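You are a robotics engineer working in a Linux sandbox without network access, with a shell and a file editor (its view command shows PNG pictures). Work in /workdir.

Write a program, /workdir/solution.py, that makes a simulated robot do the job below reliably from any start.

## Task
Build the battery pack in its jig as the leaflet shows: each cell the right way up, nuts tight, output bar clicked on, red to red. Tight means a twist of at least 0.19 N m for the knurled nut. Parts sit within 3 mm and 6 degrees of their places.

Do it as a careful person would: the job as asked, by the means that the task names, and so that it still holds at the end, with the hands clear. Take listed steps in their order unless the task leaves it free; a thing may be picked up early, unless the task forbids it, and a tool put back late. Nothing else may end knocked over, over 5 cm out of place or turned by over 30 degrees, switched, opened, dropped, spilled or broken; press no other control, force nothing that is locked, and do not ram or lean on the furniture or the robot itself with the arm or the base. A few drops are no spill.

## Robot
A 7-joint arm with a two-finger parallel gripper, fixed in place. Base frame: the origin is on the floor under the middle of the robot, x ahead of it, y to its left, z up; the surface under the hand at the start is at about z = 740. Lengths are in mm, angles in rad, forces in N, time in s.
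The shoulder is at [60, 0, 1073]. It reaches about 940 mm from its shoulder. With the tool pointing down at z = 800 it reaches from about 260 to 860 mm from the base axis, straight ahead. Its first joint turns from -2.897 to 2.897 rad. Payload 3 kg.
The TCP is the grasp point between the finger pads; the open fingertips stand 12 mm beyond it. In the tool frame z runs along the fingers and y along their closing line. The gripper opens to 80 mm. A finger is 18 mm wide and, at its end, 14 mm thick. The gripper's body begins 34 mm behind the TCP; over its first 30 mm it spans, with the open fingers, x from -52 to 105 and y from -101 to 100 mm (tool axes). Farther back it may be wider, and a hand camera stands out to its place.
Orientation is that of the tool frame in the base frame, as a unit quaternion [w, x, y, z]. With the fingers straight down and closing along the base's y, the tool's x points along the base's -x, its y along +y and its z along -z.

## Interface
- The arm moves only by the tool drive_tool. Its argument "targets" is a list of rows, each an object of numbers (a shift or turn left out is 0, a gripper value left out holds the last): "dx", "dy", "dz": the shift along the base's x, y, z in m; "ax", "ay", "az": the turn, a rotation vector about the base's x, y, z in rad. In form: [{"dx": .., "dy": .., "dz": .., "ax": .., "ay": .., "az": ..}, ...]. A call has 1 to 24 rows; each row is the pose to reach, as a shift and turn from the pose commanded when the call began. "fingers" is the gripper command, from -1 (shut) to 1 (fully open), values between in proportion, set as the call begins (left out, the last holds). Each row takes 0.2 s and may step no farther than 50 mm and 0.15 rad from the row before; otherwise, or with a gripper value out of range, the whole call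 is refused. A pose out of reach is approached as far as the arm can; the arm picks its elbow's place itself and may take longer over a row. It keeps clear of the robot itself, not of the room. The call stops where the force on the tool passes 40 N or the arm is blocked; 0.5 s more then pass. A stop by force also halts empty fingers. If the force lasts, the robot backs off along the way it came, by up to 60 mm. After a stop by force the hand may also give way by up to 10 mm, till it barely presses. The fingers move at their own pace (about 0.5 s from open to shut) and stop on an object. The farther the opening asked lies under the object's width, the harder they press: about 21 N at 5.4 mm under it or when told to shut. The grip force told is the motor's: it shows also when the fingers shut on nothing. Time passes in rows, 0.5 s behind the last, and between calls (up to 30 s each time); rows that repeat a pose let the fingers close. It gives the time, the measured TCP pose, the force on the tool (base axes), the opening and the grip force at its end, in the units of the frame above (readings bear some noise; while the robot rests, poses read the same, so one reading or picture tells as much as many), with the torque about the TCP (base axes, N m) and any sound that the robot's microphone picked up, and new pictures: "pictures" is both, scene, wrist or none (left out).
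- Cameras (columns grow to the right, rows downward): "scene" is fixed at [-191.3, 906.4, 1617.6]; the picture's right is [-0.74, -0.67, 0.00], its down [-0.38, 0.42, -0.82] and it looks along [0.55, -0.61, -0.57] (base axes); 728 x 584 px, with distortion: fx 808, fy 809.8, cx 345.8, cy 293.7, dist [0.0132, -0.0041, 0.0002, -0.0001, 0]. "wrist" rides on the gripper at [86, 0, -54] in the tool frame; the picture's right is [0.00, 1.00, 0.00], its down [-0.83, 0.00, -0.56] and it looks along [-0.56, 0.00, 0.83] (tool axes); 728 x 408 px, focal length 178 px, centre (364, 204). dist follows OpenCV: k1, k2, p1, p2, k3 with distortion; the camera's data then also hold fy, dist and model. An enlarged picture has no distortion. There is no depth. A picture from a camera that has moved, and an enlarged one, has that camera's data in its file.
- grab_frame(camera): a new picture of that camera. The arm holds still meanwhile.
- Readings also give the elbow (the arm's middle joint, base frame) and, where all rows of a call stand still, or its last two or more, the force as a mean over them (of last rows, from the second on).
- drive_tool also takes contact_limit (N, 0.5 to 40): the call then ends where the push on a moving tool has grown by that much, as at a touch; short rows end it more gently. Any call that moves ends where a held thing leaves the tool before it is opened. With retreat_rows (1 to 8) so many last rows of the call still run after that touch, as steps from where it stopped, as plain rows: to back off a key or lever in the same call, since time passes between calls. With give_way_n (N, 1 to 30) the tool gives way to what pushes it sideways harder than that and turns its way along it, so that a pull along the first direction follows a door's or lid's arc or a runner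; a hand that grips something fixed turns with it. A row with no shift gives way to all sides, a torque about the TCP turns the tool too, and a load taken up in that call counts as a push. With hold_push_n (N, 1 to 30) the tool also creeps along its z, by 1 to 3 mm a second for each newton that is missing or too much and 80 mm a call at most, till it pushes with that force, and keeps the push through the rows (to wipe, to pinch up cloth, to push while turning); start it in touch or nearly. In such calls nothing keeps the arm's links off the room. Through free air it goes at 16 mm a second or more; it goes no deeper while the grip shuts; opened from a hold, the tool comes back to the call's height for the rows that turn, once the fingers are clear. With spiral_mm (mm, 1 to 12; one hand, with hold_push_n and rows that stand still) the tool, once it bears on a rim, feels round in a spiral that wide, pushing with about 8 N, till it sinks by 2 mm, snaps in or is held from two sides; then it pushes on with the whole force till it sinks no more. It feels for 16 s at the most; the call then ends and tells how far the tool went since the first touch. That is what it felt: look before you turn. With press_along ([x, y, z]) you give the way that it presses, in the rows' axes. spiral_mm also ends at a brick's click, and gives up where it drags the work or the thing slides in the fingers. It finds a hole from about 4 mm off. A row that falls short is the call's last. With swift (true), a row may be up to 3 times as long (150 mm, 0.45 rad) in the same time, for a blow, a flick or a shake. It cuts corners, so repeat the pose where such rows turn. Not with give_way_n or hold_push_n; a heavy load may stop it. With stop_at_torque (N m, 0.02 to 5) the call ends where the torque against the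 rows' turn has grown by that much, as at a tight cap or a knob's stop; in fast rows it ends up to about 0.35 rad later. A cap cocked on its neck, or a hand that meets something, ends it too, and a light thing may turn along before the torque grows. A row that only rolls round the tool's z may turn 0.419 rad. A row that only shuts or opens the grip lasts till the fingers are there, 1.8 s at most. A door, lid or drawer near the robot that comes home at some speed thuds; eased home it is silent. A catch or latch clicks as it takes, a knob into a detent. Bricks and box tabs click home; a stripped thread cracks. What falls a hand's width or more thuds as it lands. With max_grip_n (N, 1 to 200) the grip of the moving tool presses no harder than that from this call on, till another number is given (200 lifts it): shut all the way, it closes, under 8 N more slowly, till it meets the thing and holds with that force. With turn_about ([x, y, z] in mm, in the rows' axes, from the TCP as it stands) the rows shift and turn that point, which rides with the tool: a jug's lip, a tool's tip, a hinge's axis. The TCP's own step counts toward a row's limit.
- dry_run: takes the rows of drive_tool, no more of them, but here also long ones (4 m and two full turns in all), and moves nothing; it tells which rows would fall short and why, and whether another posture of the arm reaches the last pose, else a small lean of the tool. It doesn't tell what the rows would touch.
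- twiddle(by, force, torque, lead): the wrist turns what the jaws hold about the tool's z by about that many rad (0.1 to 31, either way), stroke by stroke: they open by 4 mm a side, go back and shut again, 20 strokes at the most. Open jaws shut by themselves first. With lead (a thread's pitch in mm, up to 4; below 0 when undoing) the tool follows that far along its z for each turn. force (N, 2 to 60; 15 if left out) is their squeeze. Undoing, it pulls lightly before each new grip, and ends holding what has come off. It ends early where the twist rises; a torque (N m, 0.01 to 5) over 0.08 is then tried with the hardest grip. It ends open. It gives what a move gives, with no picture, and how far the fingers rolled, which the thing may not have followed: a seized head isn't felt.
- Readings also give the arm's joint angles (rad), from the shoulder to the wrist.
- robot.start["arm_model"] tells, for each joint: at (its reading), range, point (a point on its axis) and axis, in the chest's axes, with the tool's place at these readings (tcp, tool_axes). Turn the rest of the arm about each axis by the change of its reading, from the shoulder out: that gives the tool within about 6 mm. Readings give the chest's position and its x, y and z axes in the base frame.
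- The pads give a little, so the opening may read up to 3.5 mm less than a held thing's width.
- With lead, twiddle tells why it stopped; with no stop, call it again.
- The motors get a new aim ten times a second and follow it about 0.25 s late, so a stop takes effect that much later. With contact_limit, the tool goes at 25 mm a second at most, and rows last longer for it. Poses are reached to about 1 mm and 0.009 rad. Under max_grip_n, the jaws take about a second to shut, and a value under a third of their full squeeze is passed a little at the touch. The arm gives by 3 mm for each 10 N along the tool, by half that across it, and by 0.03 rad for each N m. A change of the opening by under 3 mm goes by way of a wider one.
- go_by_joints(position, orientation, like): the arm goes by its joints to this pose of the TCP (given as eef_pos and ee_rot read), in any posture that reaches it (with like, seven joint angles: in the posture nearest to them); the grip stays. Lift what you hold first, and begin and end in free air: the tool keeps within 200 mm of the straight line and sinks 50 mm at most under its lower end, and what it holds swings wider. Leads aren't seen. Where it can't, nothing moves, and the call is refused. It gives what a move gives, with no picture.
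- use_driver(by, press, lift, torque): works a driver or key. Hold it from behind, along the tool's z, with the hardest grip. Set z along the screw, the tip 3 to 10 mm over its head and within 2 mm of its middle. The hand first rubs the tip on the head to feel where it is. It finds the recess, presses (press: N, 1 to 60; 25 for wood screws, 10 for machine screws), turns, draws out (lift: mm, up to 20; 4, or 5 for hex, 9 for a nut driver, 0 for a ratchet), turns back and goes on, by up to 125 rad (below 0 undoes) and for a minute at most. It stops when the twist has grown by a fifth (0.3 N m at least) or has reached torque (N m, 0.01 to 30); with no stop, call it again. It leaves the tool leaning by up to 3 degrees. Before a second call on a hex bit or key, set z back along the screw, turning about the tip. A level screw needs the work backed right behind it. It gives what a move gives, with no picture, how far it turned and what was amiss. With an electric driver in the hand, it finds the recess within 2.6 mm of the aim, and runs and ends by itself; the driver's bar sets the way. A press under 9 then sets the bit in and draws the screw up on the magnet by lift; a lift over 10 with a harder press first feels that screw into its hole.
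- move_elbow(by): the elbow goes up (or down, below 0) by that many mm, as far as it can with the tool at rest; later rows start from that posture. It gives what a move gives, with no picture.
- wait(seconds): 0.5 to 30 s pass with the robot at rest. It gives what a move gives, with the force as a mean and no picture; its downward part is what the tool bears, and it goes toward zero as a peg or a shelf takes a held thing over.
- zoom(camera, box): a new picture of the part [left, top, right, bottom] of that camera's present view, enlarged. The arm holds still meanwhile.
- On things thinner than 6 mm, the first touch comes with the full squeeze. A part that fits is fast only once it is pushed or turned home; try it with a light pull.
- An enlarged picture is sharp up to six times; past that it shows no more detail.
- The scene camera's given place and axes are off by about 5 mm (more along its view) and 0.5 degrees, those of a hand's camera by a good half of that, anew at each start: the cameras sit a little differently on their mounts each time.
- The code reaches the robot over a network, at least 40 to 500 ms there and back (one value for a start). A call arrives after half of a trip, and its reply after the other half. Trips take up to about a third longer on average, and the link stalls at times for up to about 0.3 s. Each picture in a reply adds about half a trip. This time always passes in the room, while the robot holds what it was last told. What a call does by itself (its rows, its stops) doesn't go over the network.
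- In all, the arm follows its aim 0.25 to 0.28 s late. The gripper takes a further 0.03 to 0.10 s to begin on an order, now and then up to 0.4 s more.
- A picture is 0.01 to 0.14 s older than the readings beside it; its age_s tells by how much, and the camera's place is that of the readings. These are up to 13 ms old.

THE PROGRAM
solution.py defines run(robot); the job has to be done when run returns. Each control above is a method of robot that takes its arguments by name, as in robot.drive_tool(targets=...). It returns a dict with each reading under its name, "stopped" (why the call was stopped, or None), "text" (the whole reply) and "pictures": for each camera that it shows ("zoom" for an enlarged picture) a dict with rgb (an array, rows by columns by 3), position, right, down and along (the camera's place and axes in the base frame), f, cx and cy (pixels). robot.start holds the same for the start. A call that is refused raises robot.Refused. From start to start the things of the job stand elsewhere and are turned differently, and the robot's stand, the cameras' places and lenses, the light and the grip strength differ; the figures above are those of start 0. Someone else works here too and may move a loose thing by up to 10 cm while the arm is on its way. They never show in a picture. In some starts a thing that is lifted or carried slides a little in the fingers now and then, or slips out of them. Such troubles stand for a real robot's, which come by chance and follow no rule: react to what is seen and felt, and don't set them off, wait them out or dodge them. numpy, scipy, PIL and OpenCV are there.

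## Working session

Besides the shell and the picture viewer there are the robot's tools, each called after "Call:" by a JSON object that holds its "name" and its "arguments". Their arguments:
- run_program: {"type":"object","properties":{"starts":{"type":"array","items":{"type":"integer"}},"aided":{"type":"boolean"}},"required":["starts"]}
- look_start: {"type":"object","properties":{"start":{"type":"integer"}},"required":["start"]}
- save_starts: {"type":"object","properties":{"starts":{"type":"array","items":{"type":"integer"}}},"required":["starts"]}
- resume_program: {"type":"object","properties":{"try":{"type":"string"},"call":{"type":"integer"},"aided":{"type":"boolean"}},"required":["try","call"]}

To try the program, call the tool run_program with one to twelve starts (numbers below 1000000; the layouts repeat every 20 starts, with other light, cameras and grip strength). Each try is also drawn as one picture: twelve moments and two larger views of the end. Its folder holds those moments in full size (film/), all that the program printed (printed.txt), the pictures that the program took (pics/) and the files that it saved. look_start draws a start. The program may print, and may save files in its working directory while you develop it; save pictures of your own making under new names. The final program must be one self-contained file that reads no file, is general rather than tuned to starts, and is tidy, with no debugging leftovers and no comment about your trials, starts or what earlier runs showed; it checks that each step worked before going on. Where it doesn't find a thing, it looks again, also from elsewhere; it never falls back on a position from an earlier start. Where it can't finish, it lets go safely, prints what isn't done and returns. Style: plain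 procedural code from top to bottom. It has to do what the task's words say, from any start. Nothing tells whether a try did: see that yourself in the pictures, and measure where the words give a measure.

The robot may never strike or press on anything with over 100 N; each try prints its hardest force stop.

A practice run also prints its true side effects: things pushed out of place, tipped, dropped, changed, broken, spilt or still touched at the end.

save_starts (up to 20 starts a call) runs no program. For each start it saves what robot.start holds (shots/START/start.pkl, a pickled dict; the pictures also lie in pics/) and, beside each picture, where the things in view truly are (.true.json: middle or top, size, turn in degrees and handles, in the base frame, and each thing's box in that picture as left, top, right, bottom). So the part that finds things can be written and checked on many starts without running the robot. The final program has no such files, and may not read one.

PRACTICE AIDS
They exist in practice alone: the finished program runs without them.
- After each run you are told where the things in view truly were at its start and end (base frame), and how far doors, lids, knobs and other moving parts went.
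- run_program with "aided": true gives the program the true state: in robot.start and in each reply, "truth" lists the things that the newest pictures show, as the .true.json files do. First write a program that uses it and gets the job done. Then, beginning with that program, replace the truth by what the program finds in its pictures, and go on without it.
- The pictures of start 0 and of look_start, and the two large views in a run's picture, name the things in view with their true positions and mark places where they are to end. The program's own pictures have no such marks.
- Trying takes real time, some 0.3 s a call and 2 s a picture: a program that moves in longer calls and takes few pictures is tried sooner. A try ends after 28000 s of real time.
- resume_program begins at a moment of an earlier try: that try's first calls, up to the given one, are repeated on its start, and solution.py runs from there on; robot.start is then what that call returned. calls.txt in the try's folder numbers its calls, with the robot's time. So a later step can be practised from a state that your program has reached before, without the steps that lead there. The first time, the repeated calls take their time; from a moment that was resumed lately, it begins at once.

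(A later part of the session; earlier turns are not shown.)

```bash
cd /workdir; ls dev dev/src; wc -l dev/src/*.py; cat dev/src/a_head.py dev/src/b_models.py
```

```text
dev:
base.py
cal1.npy
cal1.py
cal2.py
collect_motion.py
data
debug.py
eng.py
f_black.png
f_blue.png
f_cellm.png
f_cellp.png
f_lid.png
f_nut.png
f_out.png
f_red.png
f_upper.png
fin_a.png
fin_b.png
geo.py
geo2.py
ld.py
m1.png
m2.png
m3.png
make.sh
mont.py
rv.py
src
src_022
sub.py
sv.py
t_cal.py
t_dbg.py
t_dims.py
t_fall.py
t_hand.py
t_hunt.py
t_pin.py
t_pin2.py
t_pin3.py
t_plan.py
t_rigs.py
t_survey.py
t_vis.py
tr.py
util.py
x_drop.py
x_leaf.py

dev/src:
a_head.py
b_models.py
c_vision.py
d_motion.py
e_look.py
f_plan.py
g_act.py
h_run.py
   95 dev/src/a_head.py
  215 dev/src/b_models.py
  240 dev/src/c_vision.py
  147 dev/src/d_motion.py
  260 dev/src/e_look.py
  155 dev/src/f_plan.py
  259 dev/src/g_act.py
   71 dev/src/h_run.py
 1442 total
"""Builds the battery pack in its jig: cells, upper holder, bus bars, lid, nuts, output bar.

Lengths are in mm. A pose is a 4 x 4 matrix in the base frame. Every part has its origin in the
middle of its foot, with z up; the jig has its x axis pointing to the red post.
"""
import re
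from functools import cache
from itertools import product
from operator import itemgetter
from types import SimpleNamespace

import cv2
import numpy as np
from scipy.spatial import ConvexHull, cKDTree
from scipy.spatial.transform import Rotation

UP = np.array([0.0, 0.0, 1.0])
SHOULDER = np.array([60.0, 0.0, 1073.0])
first = itemgetter(0)


# ---------------------------------------------------------------- geometry

def frame(at=(0, 0, 0), turn=(0, 0, 0)):
    pose = np.eye(4)
    pose[:3, :3] = Rotation.from_rotvec(turn).as_matrix()
    pose[:3, 3] = at
    return pose


def spin(degrees, axis=UP):
    return frame(turn=np.radians(degrees) * np.asarray(axis, float))


def inverse(pose):
    return np.linalg.inv(pose)


def mapped(pose, points):
    return np.asarray(points, float) @ pose[:3, :3].T + pose[:3, 3]


def placed(poses, points):
    """The points under each of many poses."""
    return points @ poses[:, :3, :3].transpose(0, 2, 1) + poses[:, None, :3, 3]


def within(area, points):
    """Which points lie over a convex area, given by the equations of its sides."""
    return (points[:, :2] @ area[:, :2].T + area[:, 2]).max(1) < 0


def raised(pose, by):
    return frame((0, 0, by)) @ pose


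def unit(vector):
    return vector / np.maximum(np.linalg.norm(vector, axis=-1, keepdims=True), 1e-9)


def turn_between(start, end):
    return Rotation.from_matrix(end[:3, :3] @ start[:3, :3].T).as_rotvec()


def swing(start, end):
    """The smallest turn that takes one unit vector to another."""
    axis = np.cross(start, end)
    return frame(turn=unit(axis) * np.arctan2(np.linalg.norm(axis), np.dot(start, end)))


def angle(one, other):
    return np.degrees(np.arccos(np.clip(np.dot(one, other), -1, 1)))


def apart(one, other):
    """The distance of two poses seen from above."""
    return np.linalg.norm(one[:2, 3] - other[:2, 3])


def bearing(point):
    return np.degrees(np.arctan2(point[1] - SHOULDER[1], point[0] - SHOULDER[0]))


def radius(point):
    return np.linalg.norm(point[:2] - SHOULDER[:2])


def polar(distance, degrees, z):
    return mapped(spin(degrees), [distance, 0, z]) + [*SHOULDER[:2], 0]


def hand_pose(at, yaw, lean=0.0):
    """Fingers down, the camera trailing the heading yaw; lean points the fingers along it."""
    return frame(at) @ spin(yaw) @ spin(180 - lean, (0, 1, 0))


# ---------------------------------------------------------------- shapes of the things

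def rectangle(half_x, half_y, x=0.0, y=0.0):
    return [(x - half_x, y - half_y), (x + half_x, y - half_y),
            (x + half_x, y + half_y), (x - half_x, y + half_y)]


def circle(r, x=0.0, y=0.0):
    around = np.radians(np.arange(0, 360, 22.5))
    return np.c_[x + r * np.cos(around), y + r * np.sin(around)]


def hull(corners, colour=None):
    corners = np.asarray(corners, float)
    planes = np.unique(ConvexHull(corners).equations.round(6), axis=0)
    return {"planes": planes, "corners": corners, "colour": colour, "opaque": np.ptp(corners[:, 2]) > 1}


def block(outline, bottom, top, colour=None):
    return hull([(*corner, z) for corner in outline for z in (bottom, top)], colour)


def mark(outline, z, colour=None):
    return block(outline, z - 0.1, z + 0.1, colour)


def line(start, end, count, rounding=0.0):
    """Edge samples: rows of a point, the edge's direction and the radius it is rounded with."""
    start, end = np.array(start, float), np.array(end, float)
    shares = np.linspace(0, 1, count + 2)[1:-1, None]
    return np.c_[start + (end - start) * shares, np.tile([*unit(end - start), rounding], (count, 1))]


def rod(r, bottom, top, x=0.0, count=8):
    return line((x, 0, bottom), (x, 0, top), count, r)


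def loop(outline, z, pitch, rounding=0.0):
    sides = zip(outline, [*outline[1:], outline[0]])
    return np.vstack([line((*a, z), (*b, z), max(2, int(np.hypot(*np.subtract(b, a)) / pitch)), rounding)
                      for a, b in sides])


def ring(r, z, x=0.0, y=0.0, count=24, rounding=0.0):
    around = (np.arange(count) + 0.5) * 2 * np.pi / count
    cos, sin = np.cos(around), np.sin(around)
    return np.c_[x + r * cos, y + r * sin, np.full(count, z), -sin, cos, 0 * sin, np.full(count, rounding)]


def crossing(solid, origins, directions, shrink=0.0):
    """Where each ray enters and leaves a convex solid; it misses if it leaves first."""
    normals, offsets = solid["planes"][:, :3], solid["planes"][:, 3]
    rate = np.broadcast_to(directions @ normals.T, (len(origins), len(normals)))
    reach = -(origins @ normals.T + offsets + shrink) / np.where(abs(rate) < 1e-9, 1e-9, rate)
    entering = rate <= -1e-9
    return np.where(entering, reach, -np.inf).max(1), np.where(entering, np.inf, reach).min(1)


def hidden(points, eye, solids, shrink=0.5):
    covered = np.zeros(len(points), bool)
    for solid in solids:
        enter, leave = crossing(solid, points, eye - points, shrink)
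        covered |= np.maximum(enter, 0) < np.minimum(leave, 1)
    return covered


def surface(solids, pitch):
    """Points spread over the solids' faces, for judging clearances."""
    clouds = []
    for solid in solids:
        corners = solid["corners"]
        for a, b, c in corners[ConvexHull(corners).simplices]:
            steps = int(max(np.linalg.norm([b - a, c - a, c - b], axis=1)) / pitch * 1.5) + 1
            u, v = np.mgrid[:steps + 1, :steps + 1].reshape(2, -1, 1) / steps
            clouds.append((a + u * (b - a) + v * (c - a))[(u + v)[:, 0] < 1.001])
    cloud = np.vstack([solid["corners"] for solid in solids] + clouds)
    return cloud[np.unique(np.round(cloud / pitch * 1.5), axis=0, return_index=True)[1]]


def shape(solids, edges, repeat=180, pitch=4):
    """The model of a thing that looks the same every `repeat` degrees, or all round for 0."""
    corners = np.vstack([solid["corners"] for solid in solids])
    middle = (corners.min(0) + corners.max(0)) / 2
    return {"solids": solids, "edges": np.vstack(edges), "groups": edges, "repeat": repeat,
            "corners": corners, "middle": middle, "cloud": surface(solids, pitch),
            "anchor": np.vstack(edges)[:, :3].mean(0),
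            "span": np.linalg.norm(corners - middle, axis=1).max(), "height": corners[:, 2].max()}


HOLES = [(x, y) for x in (40.5, 13.5, -13.5, -40.5) for y in (21, -21)]
STUDS = (-82, 82)
PINS = (-40.5, 0, 40.5)
LID_TOP = 91.7
TIGHT = 0.19
EARS = [(96, -11), (96, 11), (90, 17), (-90, 17), (-96, 11), (-96, -11), (-90, -17), (90, -17)]
HALF_PLATE = [(57, -36), (57, -17), (90, -17), (96, -11), (96, 11), (90, 17), (57, 17), (57, 36)]
PLATE = HALF_PLATE + [(-x, -y) for x, y in HALF_PLATE]


def jig_shape():
    solids = [block(rectangle(111, 51), 0, 5, "white"), block(rectangle(57, 36), 5, 27, "slate")]
    solids += [mark(circle(12, x, y), 27) for x, y in HOLES]
    for x, colour in zip(STUDS, ("black", "red")):
        solids += [block(rectangle(19.5, 17, np.sign(x) * 76.5), 5, 15, colour),
                   block(circle(7, x), 15, 66, colour), block(circle(3, x), 66, 105.4)]
    edges = [loop(rectangle(57, 36), 27, 6)] + [ring(12, 27, x, y) for x, y in HOLES]
    edges += [rod(3, 72, 100, x) for x in STUDS] + [rod(6.9, 30, 62, x) for x in STUDS]
    return shape(solids, edges, repeat=360)


def cell_shape(plus_up):
    if plus_up:
        solids = [block(circle(10.5), 0, 66, "teal"), block(circle(10.5), 66, 69.5, "red"),
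                  block(circle(4.8), 69.5, 70, "metal"), mark(circle(8.8), 0, "metal")]
        edges = [ring(10.0, 69.5, count=36), ring(4.8, 69.4), ring(10.4, 65.5, count=16), ring(10.25, 0.3, count=16), ring(8.8, 0)]
    else:
        solids = [block(circle(10.5), 4, 70, "teal"), block(circle(10.5), 0.5, 4), mark(circle(8.8), 70, "metal")]
        edges = [ring(10.0, 70), ring(8.8, 70, count=36), ring(10.4, 4, count=16), ring(10, 0.4, count=16), ring(4.8, 0.6)]
    return shape(solids, edges + [rod(10.5, 16, 65, count=16)], repeat=0, pitch=3)


def holder_shape():
    solids = [block(rectangle(57, 36), 0, 13, "yellow"), block(EARS, 0, 13, "yellow")]
    solids += [block(rectangle(55, 1.25, 0, y), 13, 18, "yellow") for y in (-34.15, 34.15)]
    solids += [block(rectangle(1, 34, x), 13, 18, "yellow") for x in (-54, -27, 27, 54)]
    solids += [mark(circle(11, x, y), 13, "not yellow") for x, y in HOLES]
    edges = [loop(PLATE, 0, 7), loop(PLATE, 13, 7), loop(rectangle(53.1, 32.9), 18, 7)]
    edges += [line((x, -32, 18), (x, 32, 18), 9) for x in (-28, -26, 26, 28)]
    edges += [ring(11, 13, x, y, 14) for x, y in HOLES] + [ring(3.3, 13, x, 0, 12) for x in STUDS]
    return shape(solids, edges, pitch=3)


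def bar_shape(colour):
    half = 25 if colour == "blue" else 11.85
    solids = [block(rectangle(half, 32), 0, 6, colour), block(circle(5.9), 6, 27, "brass")]
    edges = [loop(rectangle(half - 1.2, 30.7), 5, 3, 1.2), loop(rectangle(half - 0.9, 31), 0.6, 3, 0.7),
             ring(4.5, 26.85, count=32), rod(5.9, 9, 23)]
    for y in (-20, 20) * (colour != "blue"):
        strokes = [rectangle(5.6, 1.35, 0, y)] + [rectangle(1.35, 5.6, 0, y)] * (colour == "red")
        solids += [mark(stroke, 6.6) for stroke in strokes]
        signs = np.vstack([loop(stroke, 6.7, 1.5) for stroke in strokes])
        edges += [signs[np.abs(signs[:, :2] - (0, y)).max(1) > 2]]
    return shape(solids, edges, pitch=3)


def lid_shape():
    solids = [block(rectangle(57, 36), 0, 5, "white"), block(EARS, 0, 5, "white")]
    solids += [mark(circle(7, x), 5, "not white") for x in PINS]
    edges = [loop(PLATE, z, 5) for z in (0, 5)]
    edges += [ring(7, 5, x) for x in PINS] + [ring(3.3, 5, x, 0, 12) for x in STUDS]
    return shape(solids, edges, pitch=3)


def nut_shape():
    solids = [mark(circle(3.35), 15), mark(circle(3.35), 0), block(circle(12.4), 4, 15), block(circle(7), 0, 4)]
    solids += [mark(circle(r), z, "metal") for r, z in ((11.8, 14.95), (11.8, 4), (7, 0.05))]
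    edges = [ring(11.75, 15, count=40), ring(3.35, 15), ring(12.6, 4, count=12), rod(12.8, 5, 14, count=3),
             ring(7, 0, count=16), ring(3.35, 0)]
    return shape(solids, edges, repeat=0, pitch=3)


def output_shape():
    solids = [block(rectangle(54, 13), 0, 21, "orange"), block(rectangle(8.5, 4.75), 21, 29, "yellow"),
              block(circle(8, 40.5), 21, 22.3, "red"), block(circle(8, -40.5), 21, 22.3, "black")]
    edges = [line((-48, y, z), (48, y, z), 20) for y in (-13, 13) for z in (0, 21)]
    edges += [line((x, -7, z), (x, 7, z), 6) for x in (-54, 54) for z in (0, 21)]
    edges += [ring(8, 22.3, x) for x in (-40.5, 40.5)] + [loop(rectangle(8.5, 4.75), 29, 2)]
    return shape(solids, edges, repeat=360, pitch=3)


def rack_shape():
    holes = [(x, y) for x in (-70.5, -23.5, 23.5, 70.5) for y in (-28, 28)]
    solids = [block(rectangle(92.5, 50), 0, 19, "beige")] + [mark(circle(13, x, y), 19) for x, y in holes]
    edges = [line((-82, y, 19), (82, y, 19), 24) for y in (-50, 50)]
    edges += [line((x, -40, 19), (x, 40, 19), 12) for x in (-92.5, 92.5)]
    return shape(solids, edges, pitch=5)


def leaflet_shape():
    sheet = hull([(x, y, z) for x, z in ((0, 0), (150, 265), (193, 0)) for y in (-210, 210)], "white")
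    edges = [line((0, -210, 1), (0, 210, 1), 40)] + [line((0, y, 1), (100, y, 177), 20) for y in (-210, 210)]
    return shape([sheet], edges, repeat=360, pitch=12)


SHAPES = {"leaflet": leaflet_shape(), "jig": jig_shape(), "rack": rack_shape(),
          "lid": lid_shape(), "upper holder": holder_shape(), "output bar": output_shape(),
          "blue bus bar": bar_shape("blue"), "red bus bar": bar_shape("red"),
          "black bus bar": bar_shape("black"), "plus cell": cell_shape(True),
          "minus cell": cell_shape(False), "nut": nut_shape()}


# Spots at the red end of the things that have one.
RED_ENDS = {"output bar": ring(4, 22.3, 40.5), "plus cell": np.vstack([ring(8, z) for z in (65, 68, 71)]),
            "minus cell": np.vstack([ring(8, z) for z in (5, 2, -1)])}

# What lies on the table: kind, count, usual height over the table, and by how many degrees it may be tipped.
INVENTORY = [("rack", 1, 0, []), ("lid", 1, 11, [0]), ("upper holder", 1, 2, [0]), ("output bar", 1, 4, [0, 90]),
             ("blue bus bar", 1, 3, [0, 25, 132]), ("red bus bar", 1, 3, [0, 25, 106]),
             ("black bus bar", 1, 3, [0, 25, 106]), ("plus cell", 4, 3, [0, 30, 60, 90]),
             ("minus cell", 4, 4, [0, 30, 60, 90]), ("nut", 2, 4, [0, 40, 90, 180])]


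def hand_boxes(opening):
    """The hand as boxes in its own frame, each a middle and half sizes; the fingers come first."""
    fingers = [((0, side * (opening + thick) / 2, z), (9, thick / 2, half))
               for thick, z, half in ((14, 3, 9), (20, -10, 4), (26, -24, 10)) for side in (1, -1)]
    body = [((0, 0, -72), (32, 101, 38)), ((-42, 0, -67), (10, 45, 33)),
            ((68, 0, -62), (37, 25, 28)), ((0, 0, -185), (55, 55, 75))]
    return np.array(fingers + body, float)


def hand_corners(opening):
    signs = np.mgrid[-1:2:2, -1:2:2, -1:2:2].reshape(3, -1).T
    return np.vstack([middle + signs * half for middle, half in hand_boxes(opening)])
```

```bash
cd /workdir; cat dev/src/c_vision.py dev/src/d_motion.py
```

```text
# ---------------------------------------------------------------- finding things in pictures

# Colour once the picture is balanced on the table, tolerance in tint, tolerance in brightness.
PALETTE = {"table": ((110, 128, 118), 0.06, 0.7), "white": ((175, 175, 177), 0.08, 0.45),
           "metal": ((150, 151, 155), 0.075, 0.6), "beige": ((128, 125, 115), 0.055, 0.45),
           "wood": ((136, 115, 89), 0.12, 0.5), "slate": ((72, 74, 82), 0.13, 0.45),
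           "black": ((32, 32, 33), 0.2, 0.6), "red": ((146, 44, 42), 0.35, 0.7),
           "orange": ((163, 84, 32), 0.25, 0.7), "yellow": ((150, 122, 33), 0.28, 0.9),
           "brass": ((130, 100, 32), 0.35, 1.0), "blue": ((41, 68, 129), 0.3, 0.8),
           "teal": ((32, 90, 82), 0.4, 0.9)}


def tint(rgb):
    logs = np.log(np.asarray(rgb, np.float32) + 8)
    return np.stack([logs[..., 0] - logs[..., 1], logs[..., 2] - logs[..., 1], logs.max(-1)], -1)


def camera_pose(picture):
    pose = frame(picture["position"])
    axes = np.c_[picture["right"], picture["down"], picture["along"]]
    pose[:3, :3] = Rotation.from_matrix(axes).as_matrix()
    return pose


def make_view(picture, pose, gain):
    rgb = picture["rgb"] * gain
    glare = np.clip((picture["rgb"].min(2, keepdims=True) - np.float32(225)) / 20, 0, 1)
    rgb += glare * (rgb.max(2, keepdims=True) - rgb)
    return {"pose": pose, "f": picture["f"], "centre": np.array([picture["cx"], picture["cy"]]) - 0.5,
            "size": np.array(rgb.shape[1::-1]), "maps": {},
            "tint": tint(cv2.GaussianBlur(rgb, (0, 0), 0.6)),
            "smooth": cv2.GaussianBlur(np.sqrt(rgb * 255), (0, 0), 0.9)}


def pixels(view, points):
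    local = mapped(inverse(view["pose"]), points)
    return local[..., :2] / np.maximum(local[..., 2:], 1) * view["f"] + view["centre"]


def framed(view, spots, border=0):
    return ((spots >= border) & (spots <= view["size"] - 1 - border)).all(-1)


def colour_at(view, colour, points):
    """How much each point looks like the colour (0 to 1), and whether it is in the picture."""
    name = colour.split()[-1]
    if name not in view["maps"]:
        rgb, tint_room, light_room = PALETTE[name]
        off = (((view["tint"] - tint(rgb)) / np.float32([tint_room, tint_room, light_room])) ** 2).sum(-1)
        view["maps"][name] = 1 / (1 + off ** 3)
    spots = pixels(view, points)
    inside = framed(view, spots)
    column, row = np.moveaxis((spots * inside[..., None] + 0.5).astype(int), -1, 0)
    value = view["maps"][name][row, column]
    return (value if colour == name else 1 - value) * inside, inside


def share_of(views, colour, points):
    """For each set of points, how much of what the views show of it has the colour."""
    value, inside = np.sum([colour_at(view, colour, points) for view in views], axis=(0, -1))
    return value / (inside + points.shape[-2] / 4)


@cache
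def looks(kind, facing):
    """Sample points by colour for the thing seen from a direction, with a halo of other colour."""
    model = SHAPES[kind]
    span, axes = model["span"], swing(UP, unit(np.array(facing) + 1e-6))
    pitch = min(span, 14 + span / 3) / 12
    grid = np.mgrid[-span - 9:span + 9:pitch, -span - 9:span + 9:pitch].reshape(2, -1).T
    origins = mapped(axes, np.c_[grid, np.full(len(grid), span)]) + model["middle"]
    spans = np.array([crossing(solid, origins, -axes[:3, 2]) for solid in model["solids"]])
    depths = np.where(spans[:, 0] < spans[:, 1], spans[:, 0], np.inf)
    depth, hit = depths.min(0), np.isfinite(depths.min(0))
    colours = np.array([solid["colour"] or "" for solid in model["solids"]], object)[depths.argmin(0)]
    main = next(solid["colour"] for solid in model["solids"] if solid["colour"])
    if (colours[hit] != "").mean() < 0.3:
        colours[colours == ""] = main
    gap, nearest = cKDTree(grid[hit]).query(grid)
    halo = (gap > 2.5) & (gap < 3.5 + 1.5 * pitch)
    colours[halo] = "not " + main
    depth[halo] = depth[hit][nearest[halo]] + 2
    groups = []
    for name in sorted(set(colours[hit | halo]) - {""}):
        chosen = np.flatnonzero((hit | halo) & (colours == name))
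        weight = np.sqrt(len(chosen))
        chosen = np.random.default_rng(0).permutation(chosen)[:int(3 * weight)]
        groups.append((name, origins[chosen] - depth[chosen, None] * axes[:3, 2], weight))
    return groups


def colour_match(view, groups, poses):
    total, seen, weights = 0, 0, sum(weight for _, _, weight in groups)
    for colour, points, weight in groups:
        value, inside = colour_at(view, colour, placed(poses, points))
        total += weight * np.log(0.03 + value.sum(1) / np.maximum(inside.sum(1), 1))
        seen += weight * inside.mean(1)
    return np.exp(total / weights) * np.minimum(1, seen / weights / 0.8) ** 2


def likeness(views, kind, poses):
    """How well the colours agree with each pose (0 to 1): the mean of the two best views."""
    middles, scores = poses[:, :3] @ [*SHAPES[kind]["middle"], 1], np.zeros((len(views), len(poses)))
    for view, row in zip(views, scores):
        facings = np.round(3 * np.einsum("nij,ni->nj", poses[:, :3, :3], unit(view["pose"][:3, 3] - middles)))
        codes = np.where(framed(view, pixels(view, middles)), facings @ (1, 7, 49), 0)
        for code in set(codes) - {0}:
            chosen = codes == code
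            row[chosen] = colour_match(view, looks(kind, tuple(facings[chosen][0])), poses[chosen])
    return np.sort(scores, axis=0)[-2:].mean(0)


def nudged(pose, pivot, steps):
    """The pose after each row of steps: a shift and a turn about the pivot."""
    moves = np.tile(np.eye(4), (len(steps), 1, 1))
    moves[:, :3, :3] = Rotation.from_rotvec(steps[:, 3:]).as_matrix()
    moves[:, :3, 3] = pivot + steps[:, :3] - moves[:, :3, :3] @ pivot
    return moves @ pose


def climb(views, kind, pose, spread, axes=np.eye(3)):
    """Improves a pose by colour; spread tells how far to search along and about the axes."""
    pivot, both = mapped(pose, SHAPES[kind]["anchor"]), np.kron(np.eye(2), axes.T)
    random, mean, spread = np.random.default_rng(0), np.zeros(6), np.array(spread, float)
    for _ in range(5):
        steps = mean + random.normal(size=(120, 6)) * spread
        best = steps[np.argsort(likeness(views, kind, nudged(pose, pivot, steps @ both)))[-10:]]
        mean, spread = best.mean(0), 0.65 * best.std(0) + 0.3 * spread
    pose = nudged(pose, pivot, mean[None] @ both)
    return likeness(views, kind, pose)[0], pose[0]


def hunt(views, kind, rest, area, most):
    """Searches an area for the thing resting as `rest` at any heading; gives (score, pose) pairs."""
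    groups = [group for group in looks(kind, tuple(np.round(3 * rest[2, :3]))) if "not" not in group[0]]
    colour, points, _ = max(groups, key=itemgetter(2))
    points = mapped(rest, points)
    middle = points.mean(0)
    size = np.linalg.norm(points - middle, axis=1).max()
    pitch = np.clip(size / 9, 4, 22)
    grid = np.mgrid[150:1050:pitch, -700:800:pitch, 0:1].reshape(3, -1).T
    grid = grid[within(area, grid)]
    core, halo = (ring(r, middle[2], count=8)[:, :3] for r in (min(size / 2, 11 if size < 100 else 45), size + 8))
    hints = np.array([colour_at(view, colour, grid[:, None] + core)[0].mean(1) for view in views])
    keep = hints.max(0) > 0.3
    grid, hints = grid[keep], hints[:, keep]
    hints *= [1 - 0.8 * colour_at(view, colour, grid[:, None] + halo)[0].mean(1) for view in views]
    grid = grid[np.argsort(-np.sort(hints, axis=0)[-2:].sum(0))[:700]]
    headings = np.arange(0, (SHAPES[kind]["repeat"] if rest[2, 2] > 0.99 else 360) or 1, 15)
    turned = np.array([spin(heading) @ frame(-middle * (1, 1, 0)) @ rest for heading in headings])
    spots, poses = np.repeat(grid, len(headings), axis=0), np.tile(turned, (len(grid), 1, 1))
    poses[:, :3, 3] += spots
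    scores, found = likeness(views, kind, poses), []
    while len(found) < most and scores.max(initial=0) > 0.3:
        best = scores.argmax()
        found.append((scores[best], poses[best]))
        scores[np.linalg.norm(spots - spots[best], axis=1) < max(15, 0.6 * size)] = 0
    return found


def edges_seen(kind, eye):
    """The edge samples that show from a place in the thing's frame; rounded ones only as outlines."""
    model = SHAPES[kind]
    rounded = model["edges"][model["edges"][:, 6] > 0]
    samples = np.vstack([model["edges"], rounded * (1, 1, 1, -1, -1, -1, 1)])
    rays, rounding = unit(samples[:, :3] - eye), samples[:, 6:]
    samples[:, :3] += rounding * unit(np.cross(rays, samples[:, 3:6]))
    return samples[~hidden(samples[:, :3] + 2.5 * rays * (rounding > 0), eye, model["solids"])]


def unblocked(points, eye, blockers):
    clear = np.ones(len(points), bool)
    for place, solids in blockers:
        back = inverse(place)
        clear &= ~hidden(mapped(back, points), mapped(back, eye), solids, -0.7)
    return clear


def edge_equations(view, kind, pose, reach, pivot):
    """For each visible edge sample: how it moves with the pose, how far off the picture's edge is and
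    whether there is one. Also the picture's scale, and how many samples would show but for other things.
    """
    eye = view["pose"][:3, 3]
    samples = edges_seen(kind, mapped(inverse(pose), eye))
    points = mapped(pose, samples[:, :3])
    spots = pixels(view, points)
    due = framed(view, spots, 4) & unblocked(points, eye, [view["hand"]])
    visible = due & unblocked(points, eye, view["neighbours"])
    if visible.sum() < 6:
        return np.zeros((0, 6)), np.zeros(0), np.zeros(0, bool), 1.0, due.sum()
    points, spots = points[visible], spots[visible]
    along = unit(pixels(view, points + 0.1 * samples[visible, 3:6] @ pose[:3, :3].T) - spots)
    across = along[:, ::-1] * (-1, 1)
    scale = view["f"] / ((points - eye) @ view["pose"][:3, 2])
    room = max(2.0, reach * np.median(scale))
    steps = np.arange(-room - 1.5, room + 1.6, 0.5)
    lanes = spots[:, None] + across[:, None] * steps[:, None]
    profile = sum(cv2.remap(view["smooth"], (lanes + along[:, None] * shift).astype(np.float32), None,
                            cv2.INTER_LINEAR, borderMode=cv2.BORDER_REPLICATE) for shift in (-1.5, 0, 1.5))
    slope = np.linalg.norm(profile[:, 2:] - profile[:, :-2], axis=2) / 3
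    before, here, after, steps = slope[:, :-2], slope[:, 1:-1], slope[:, 2:], steps[2:-2]
    merit = np.minimum(here, 14) * ((here >= after) & (here > before)) * np.exp(-1.4 * (steps / room) ** 2)
    pick = np.arange(len(spots)), merit.argmax(1)
    bend = np.minimum(before[pick] - 2 * here[pick] + after[pick], -1e-6)
    offsets = steps[pick[1]] + np.clip(0.25 * (before[pick] - after[pick]) / bend, -0.5, 0.5)
    depthward = ((spots - view["centre"]) * across).sum(1) / view["f"]
    pull = np.c_[across, -depthward] @ view["pose"][:3, :3].T * scale[:, None]
    found = (merit[pick] > 0) & (here[pick] > 2.5)
    return np.c_[pull, np.cross(points - pivot, pull)], offsets, found, np.median(scale), due.sum()


def robust_step(rows, offsets, tolerance, stiffness, drift):
    """Least squares that discounts outliers, with a spring holding the answer near a prior."""
    step = np.zeros(len(drift))
    for loosen in (3, 2, 1.3, 1, 1):
        weights = 1 / (1 + ((rows @ step - offsets) / (tolerance * loosen)) ** 2) / tolerance ** 2
        weighted = rows.T * weights / 8
        step = np.linalg.solve(weighted @ rows + stiffness, weighted @ offsets - stiffness @ drift)
    return step


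def fit(views, kind, pose, leeway, axes=np.eye(3), search=4):
    """Fits the thing's edges to the pictures; gives the share of edges that agree, and the pose.

    leeway tells how far the answer is expected to lie from the given pose, along and about the axes,
    and search how far aside the edges are looked for.
    """
    both = np.kron(np.eye(2), axes)
    stiffness, drift = both @ np.diag(np.array(leeway, float) ** -2) @ both.T, np.zeros(6)
    for reach in np.geomspace(search, 0.5, 1 + round(2 * np.log2(2 * search))):
        pivot = mapped(pose, SHAPES[kind]["anchor"])
        parts = [edge_equations(view, kind, pose, reach, pivot) for view in views]
        rows, offsets, found = (np.concatenate([part[k] for part in parts]) for k in range(3))
        tolerance = np.concatenate([np.full(len(part[1]), max(0.5, reach * part[3] / 6)) for part in parts])
        step = robust_step(rows[found], offsets[found], tolerance[found], stiffness, drift)
        pose, drift = nudged(pose, pivot, step[None])[0], drift + step
    agree = found & (abs(rows @ step - offsets) < 2.2 * tolerance)
    return agree.sum() / max(len(agree), 0.7 * sum(part[4] for part in parts), 30), pose


# ---------------------------------------------------------------- moving the arm

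class Setback(Exception):
    """A step did not work out as planned."""


def note(rig, reply):
    w, x, y, z = reply["ee_rot"]
    rig.tool = frame(reply["eef_pos"], Rotation.from_quat([x, y, z, w]).as_rotvec())
    rig.gap = reply["finger_gap"]
    return reply


def attitude(pose):
    """Place, lean and heading of the hand, the heading unwound as the last joint has it."""
    lean, ahead = swing(-UP, pose[:3, 2]), bearing(pose[:3, 3])
    side = lean[:3, :3].T @ pose[:3, 0]
    heading = np.degrees(np.arctan2(-side[1], -side[0]))
    return np.r_[pose[:3, 3], turn_between(np.eye(4), lean), (heading - ahead + 135) % 360 - 135 + ahead]


def twist(pose):
    """The hand's heading from the arm's own, in degrees."""
    return attitude(pose)[6] - bearing(pose[:3, 3])


def wrist_of(pose):
    """Where the forearm ends when the hand has this pose."""
    along, flange = pose[:3, 2], mapped(pose, (0, 0, -207))
    return flange + 88 * unit(SHOULDER - flange - along * ((SHOULDER - flange) @ along))


def reachable(pose):
    """Whether the arm gets there with its elbow up and its wrist joints off their ends."""
    along, wrist = pose[:3, 2], wrist_of(pose) - SHOULDER
    stretch, side = np.linalg.norm(wrist), unit(np.cross(UP, wrist))
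    if not 255 < stretch < 712:
        return False
    dip = np.arccos((stretch ** 2 + 47600) / (786 * stretch)) + 0.21
    forearm = np.cos(dip) * unit(wrist) + np.sin(dip) * np.cross(side, unit(wrist))
    bend, aside = np.cross(forearm, along) @ side, abs(along @ side)
    return bend > 1.1 * aside - 0.15 and abs(twist(pose) - 45) < 151 - 50 * aside


def within_reach(pose):
    """The pose, drawn toward the robot or away from it as far as the arm needs."""
    inward = np.r_[unit(SHOULDER[:2] - pose[:2, 3]), 0] * np.sign(radius(pose[:3, 3]) - 500)
    shifted = (frame(inward * by) @ pose for by in range(0, 200, 5))
    return next(filter(reachable, shifted), pose)


def route(start, end, pace=45):
    """Poses that ease from start to end, at most pace apart."""
    origin, change = attitude(start), attitude(end) - attitude(start)
    if abs(change[6]) > 340:
        change[6] -= np.sign(change[6]) * 360
    turn = np.linalg.norm(change[3:6]) + np.radians(abs(change[6]))
    count = int(np.ceil(1.5 * max(np.linalg.norm(change[:3]) / pace, turn / 0.14, 0.1)))
    shares = np.arange(1, count + 1) / count
    stages = origin + change * (shares ** 2 * (3 - 2 * shares))[:, None]
    return [frame(stage[:3], stage[3:6]) @ hand_pose((0, 0, 0), stage[6]) for stage in stages]


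def rows_from(start, poses):
    steps = [np.r_[(pose[:3, 3] - start[:3, 3]) / 1000, turn_between(start, pose)] for pose in poses]
    return [dict(zip(("dx", "dy", "dz", "ax", "ay", "az"), step.tolist())) for step in steps]


def drive(rig, poses, **options):
    """Runs through the poses until something stops the arm; gives the last reply."""
    start = rig.tool
    for done in range(0, len(poses), 24):
        part = poses[done:done + 24]
        reply, start = note(rig, rig.robot.drive_tool(targets=rows_from(start, part), **options)), part[-1]
        if reply["stopped"]:
            break
    return reply


def check_hold(rig):
    if rig.held and abs(rig.gap - rig.held["width"]) > 3.5:
        kind, rig.held = rig.held["kind"], None
        raise Setback(f"the {kind} is not in the fingers")


def move(rig, *waypoints, pace=45):
    poses = [rig.tool]
    for waypoint in waypoints:
        poses += route(poses[-1], waypoint, pace)
    reply = drive(rig, poses[1:] + poses[-1:])
    check_hold(rig)
    if reply["stopped"] or np.linalg.norm(rig.tool[:3, 3] - poses[-1][:3, 3]) > 12:
        raise Setback(f"the arm did not get there: {reply['stopped'] or 'out of reach'}")


def settle(rig, pose, tolerance):
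    """Takes out what is left of the error after a move."""
    probes = load(rig) if rig.held else ring(25, 0, count=4)[:, :3]
    for _ in range(6):
        errors = mapped(rig.tool, probes) - mapped(pose, probes)
        if np.linalg.norm(errors * (1, 1, 0.35), axis=1).max() < tolerance:
            return
        move(rig, pose)


def feel(rig, pose, limit, pace=2.0):
    """Creeps to the pose, but no farther than to a touch of `limit` newtons."""
    count = int(np.linalg.norm(pose[:3, 3] - rig.tool[:3, 3]) / pace) + 1
    step = np.r_[pose[:3, 3] - rig.tool[:3, 3], turn_between(rig.tool, pose)]
    poses = nudged(rig.tool, rig.tool[:3, 3], np.outer(np.r_[1:count + 1, count] / count, step))
    reply = drive(rig, list(poses), contact_limit=limit)
    check_hold(rig)
    return reply


def set_fingers(rig, opening):
    drive(rig, [rig.tool] * 4, fingers=float(np.clip(opening / 40 - 1, -1, 1)))


def load(rig):
    """The corners of the held thing in the hand's frame."""
    if not rig.held:
        return np.zeros((0, 3))
    return mapped(rig.held["grip"], SHAPES[rig.held["kind"]]["corners"])


def aloft(rig, pose, least=160):
    """The pose, raised until the hand and a thing held in it pass over all the work."""
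    lowest = mapped(pose, np.vstack([hand_corners(80), load(rig)]))[:, 2].min()
    return raised(pose, max(0, rig.table + 125 - lowest, rig.table + least - pose[2, 3]))


def travel(rig, pose):
    """Goes up, across and down to the pose."""
    move(rig, within_reach(aloft(rig, rig.tool)), within_reach(aloft(rig, pose)), pose)


def unwind(rig, pose):
    """Goes to a pose in free air with the elbow upright."""
    x, y, z, w = Rotation.from_matrix(pose[:3, :3]).as_quat().tolist()
    posture = [float(np.radians(bearing(pose[:3, 3]))), 0.3, 0, 1.55, 0, 0.9, 0]
    move(rig, within_reach(aloft(rig, rig.tool)), within_reach(aloft(rig, rig.tool, 250)))
    try:
        note(rig, rig.robot.go_by_joints(position=pose[:3, 3].tolist(), orientation=[w, x, y, z], like=posture))
    except rig.robot.Refused:
        move(rig, pose)
```

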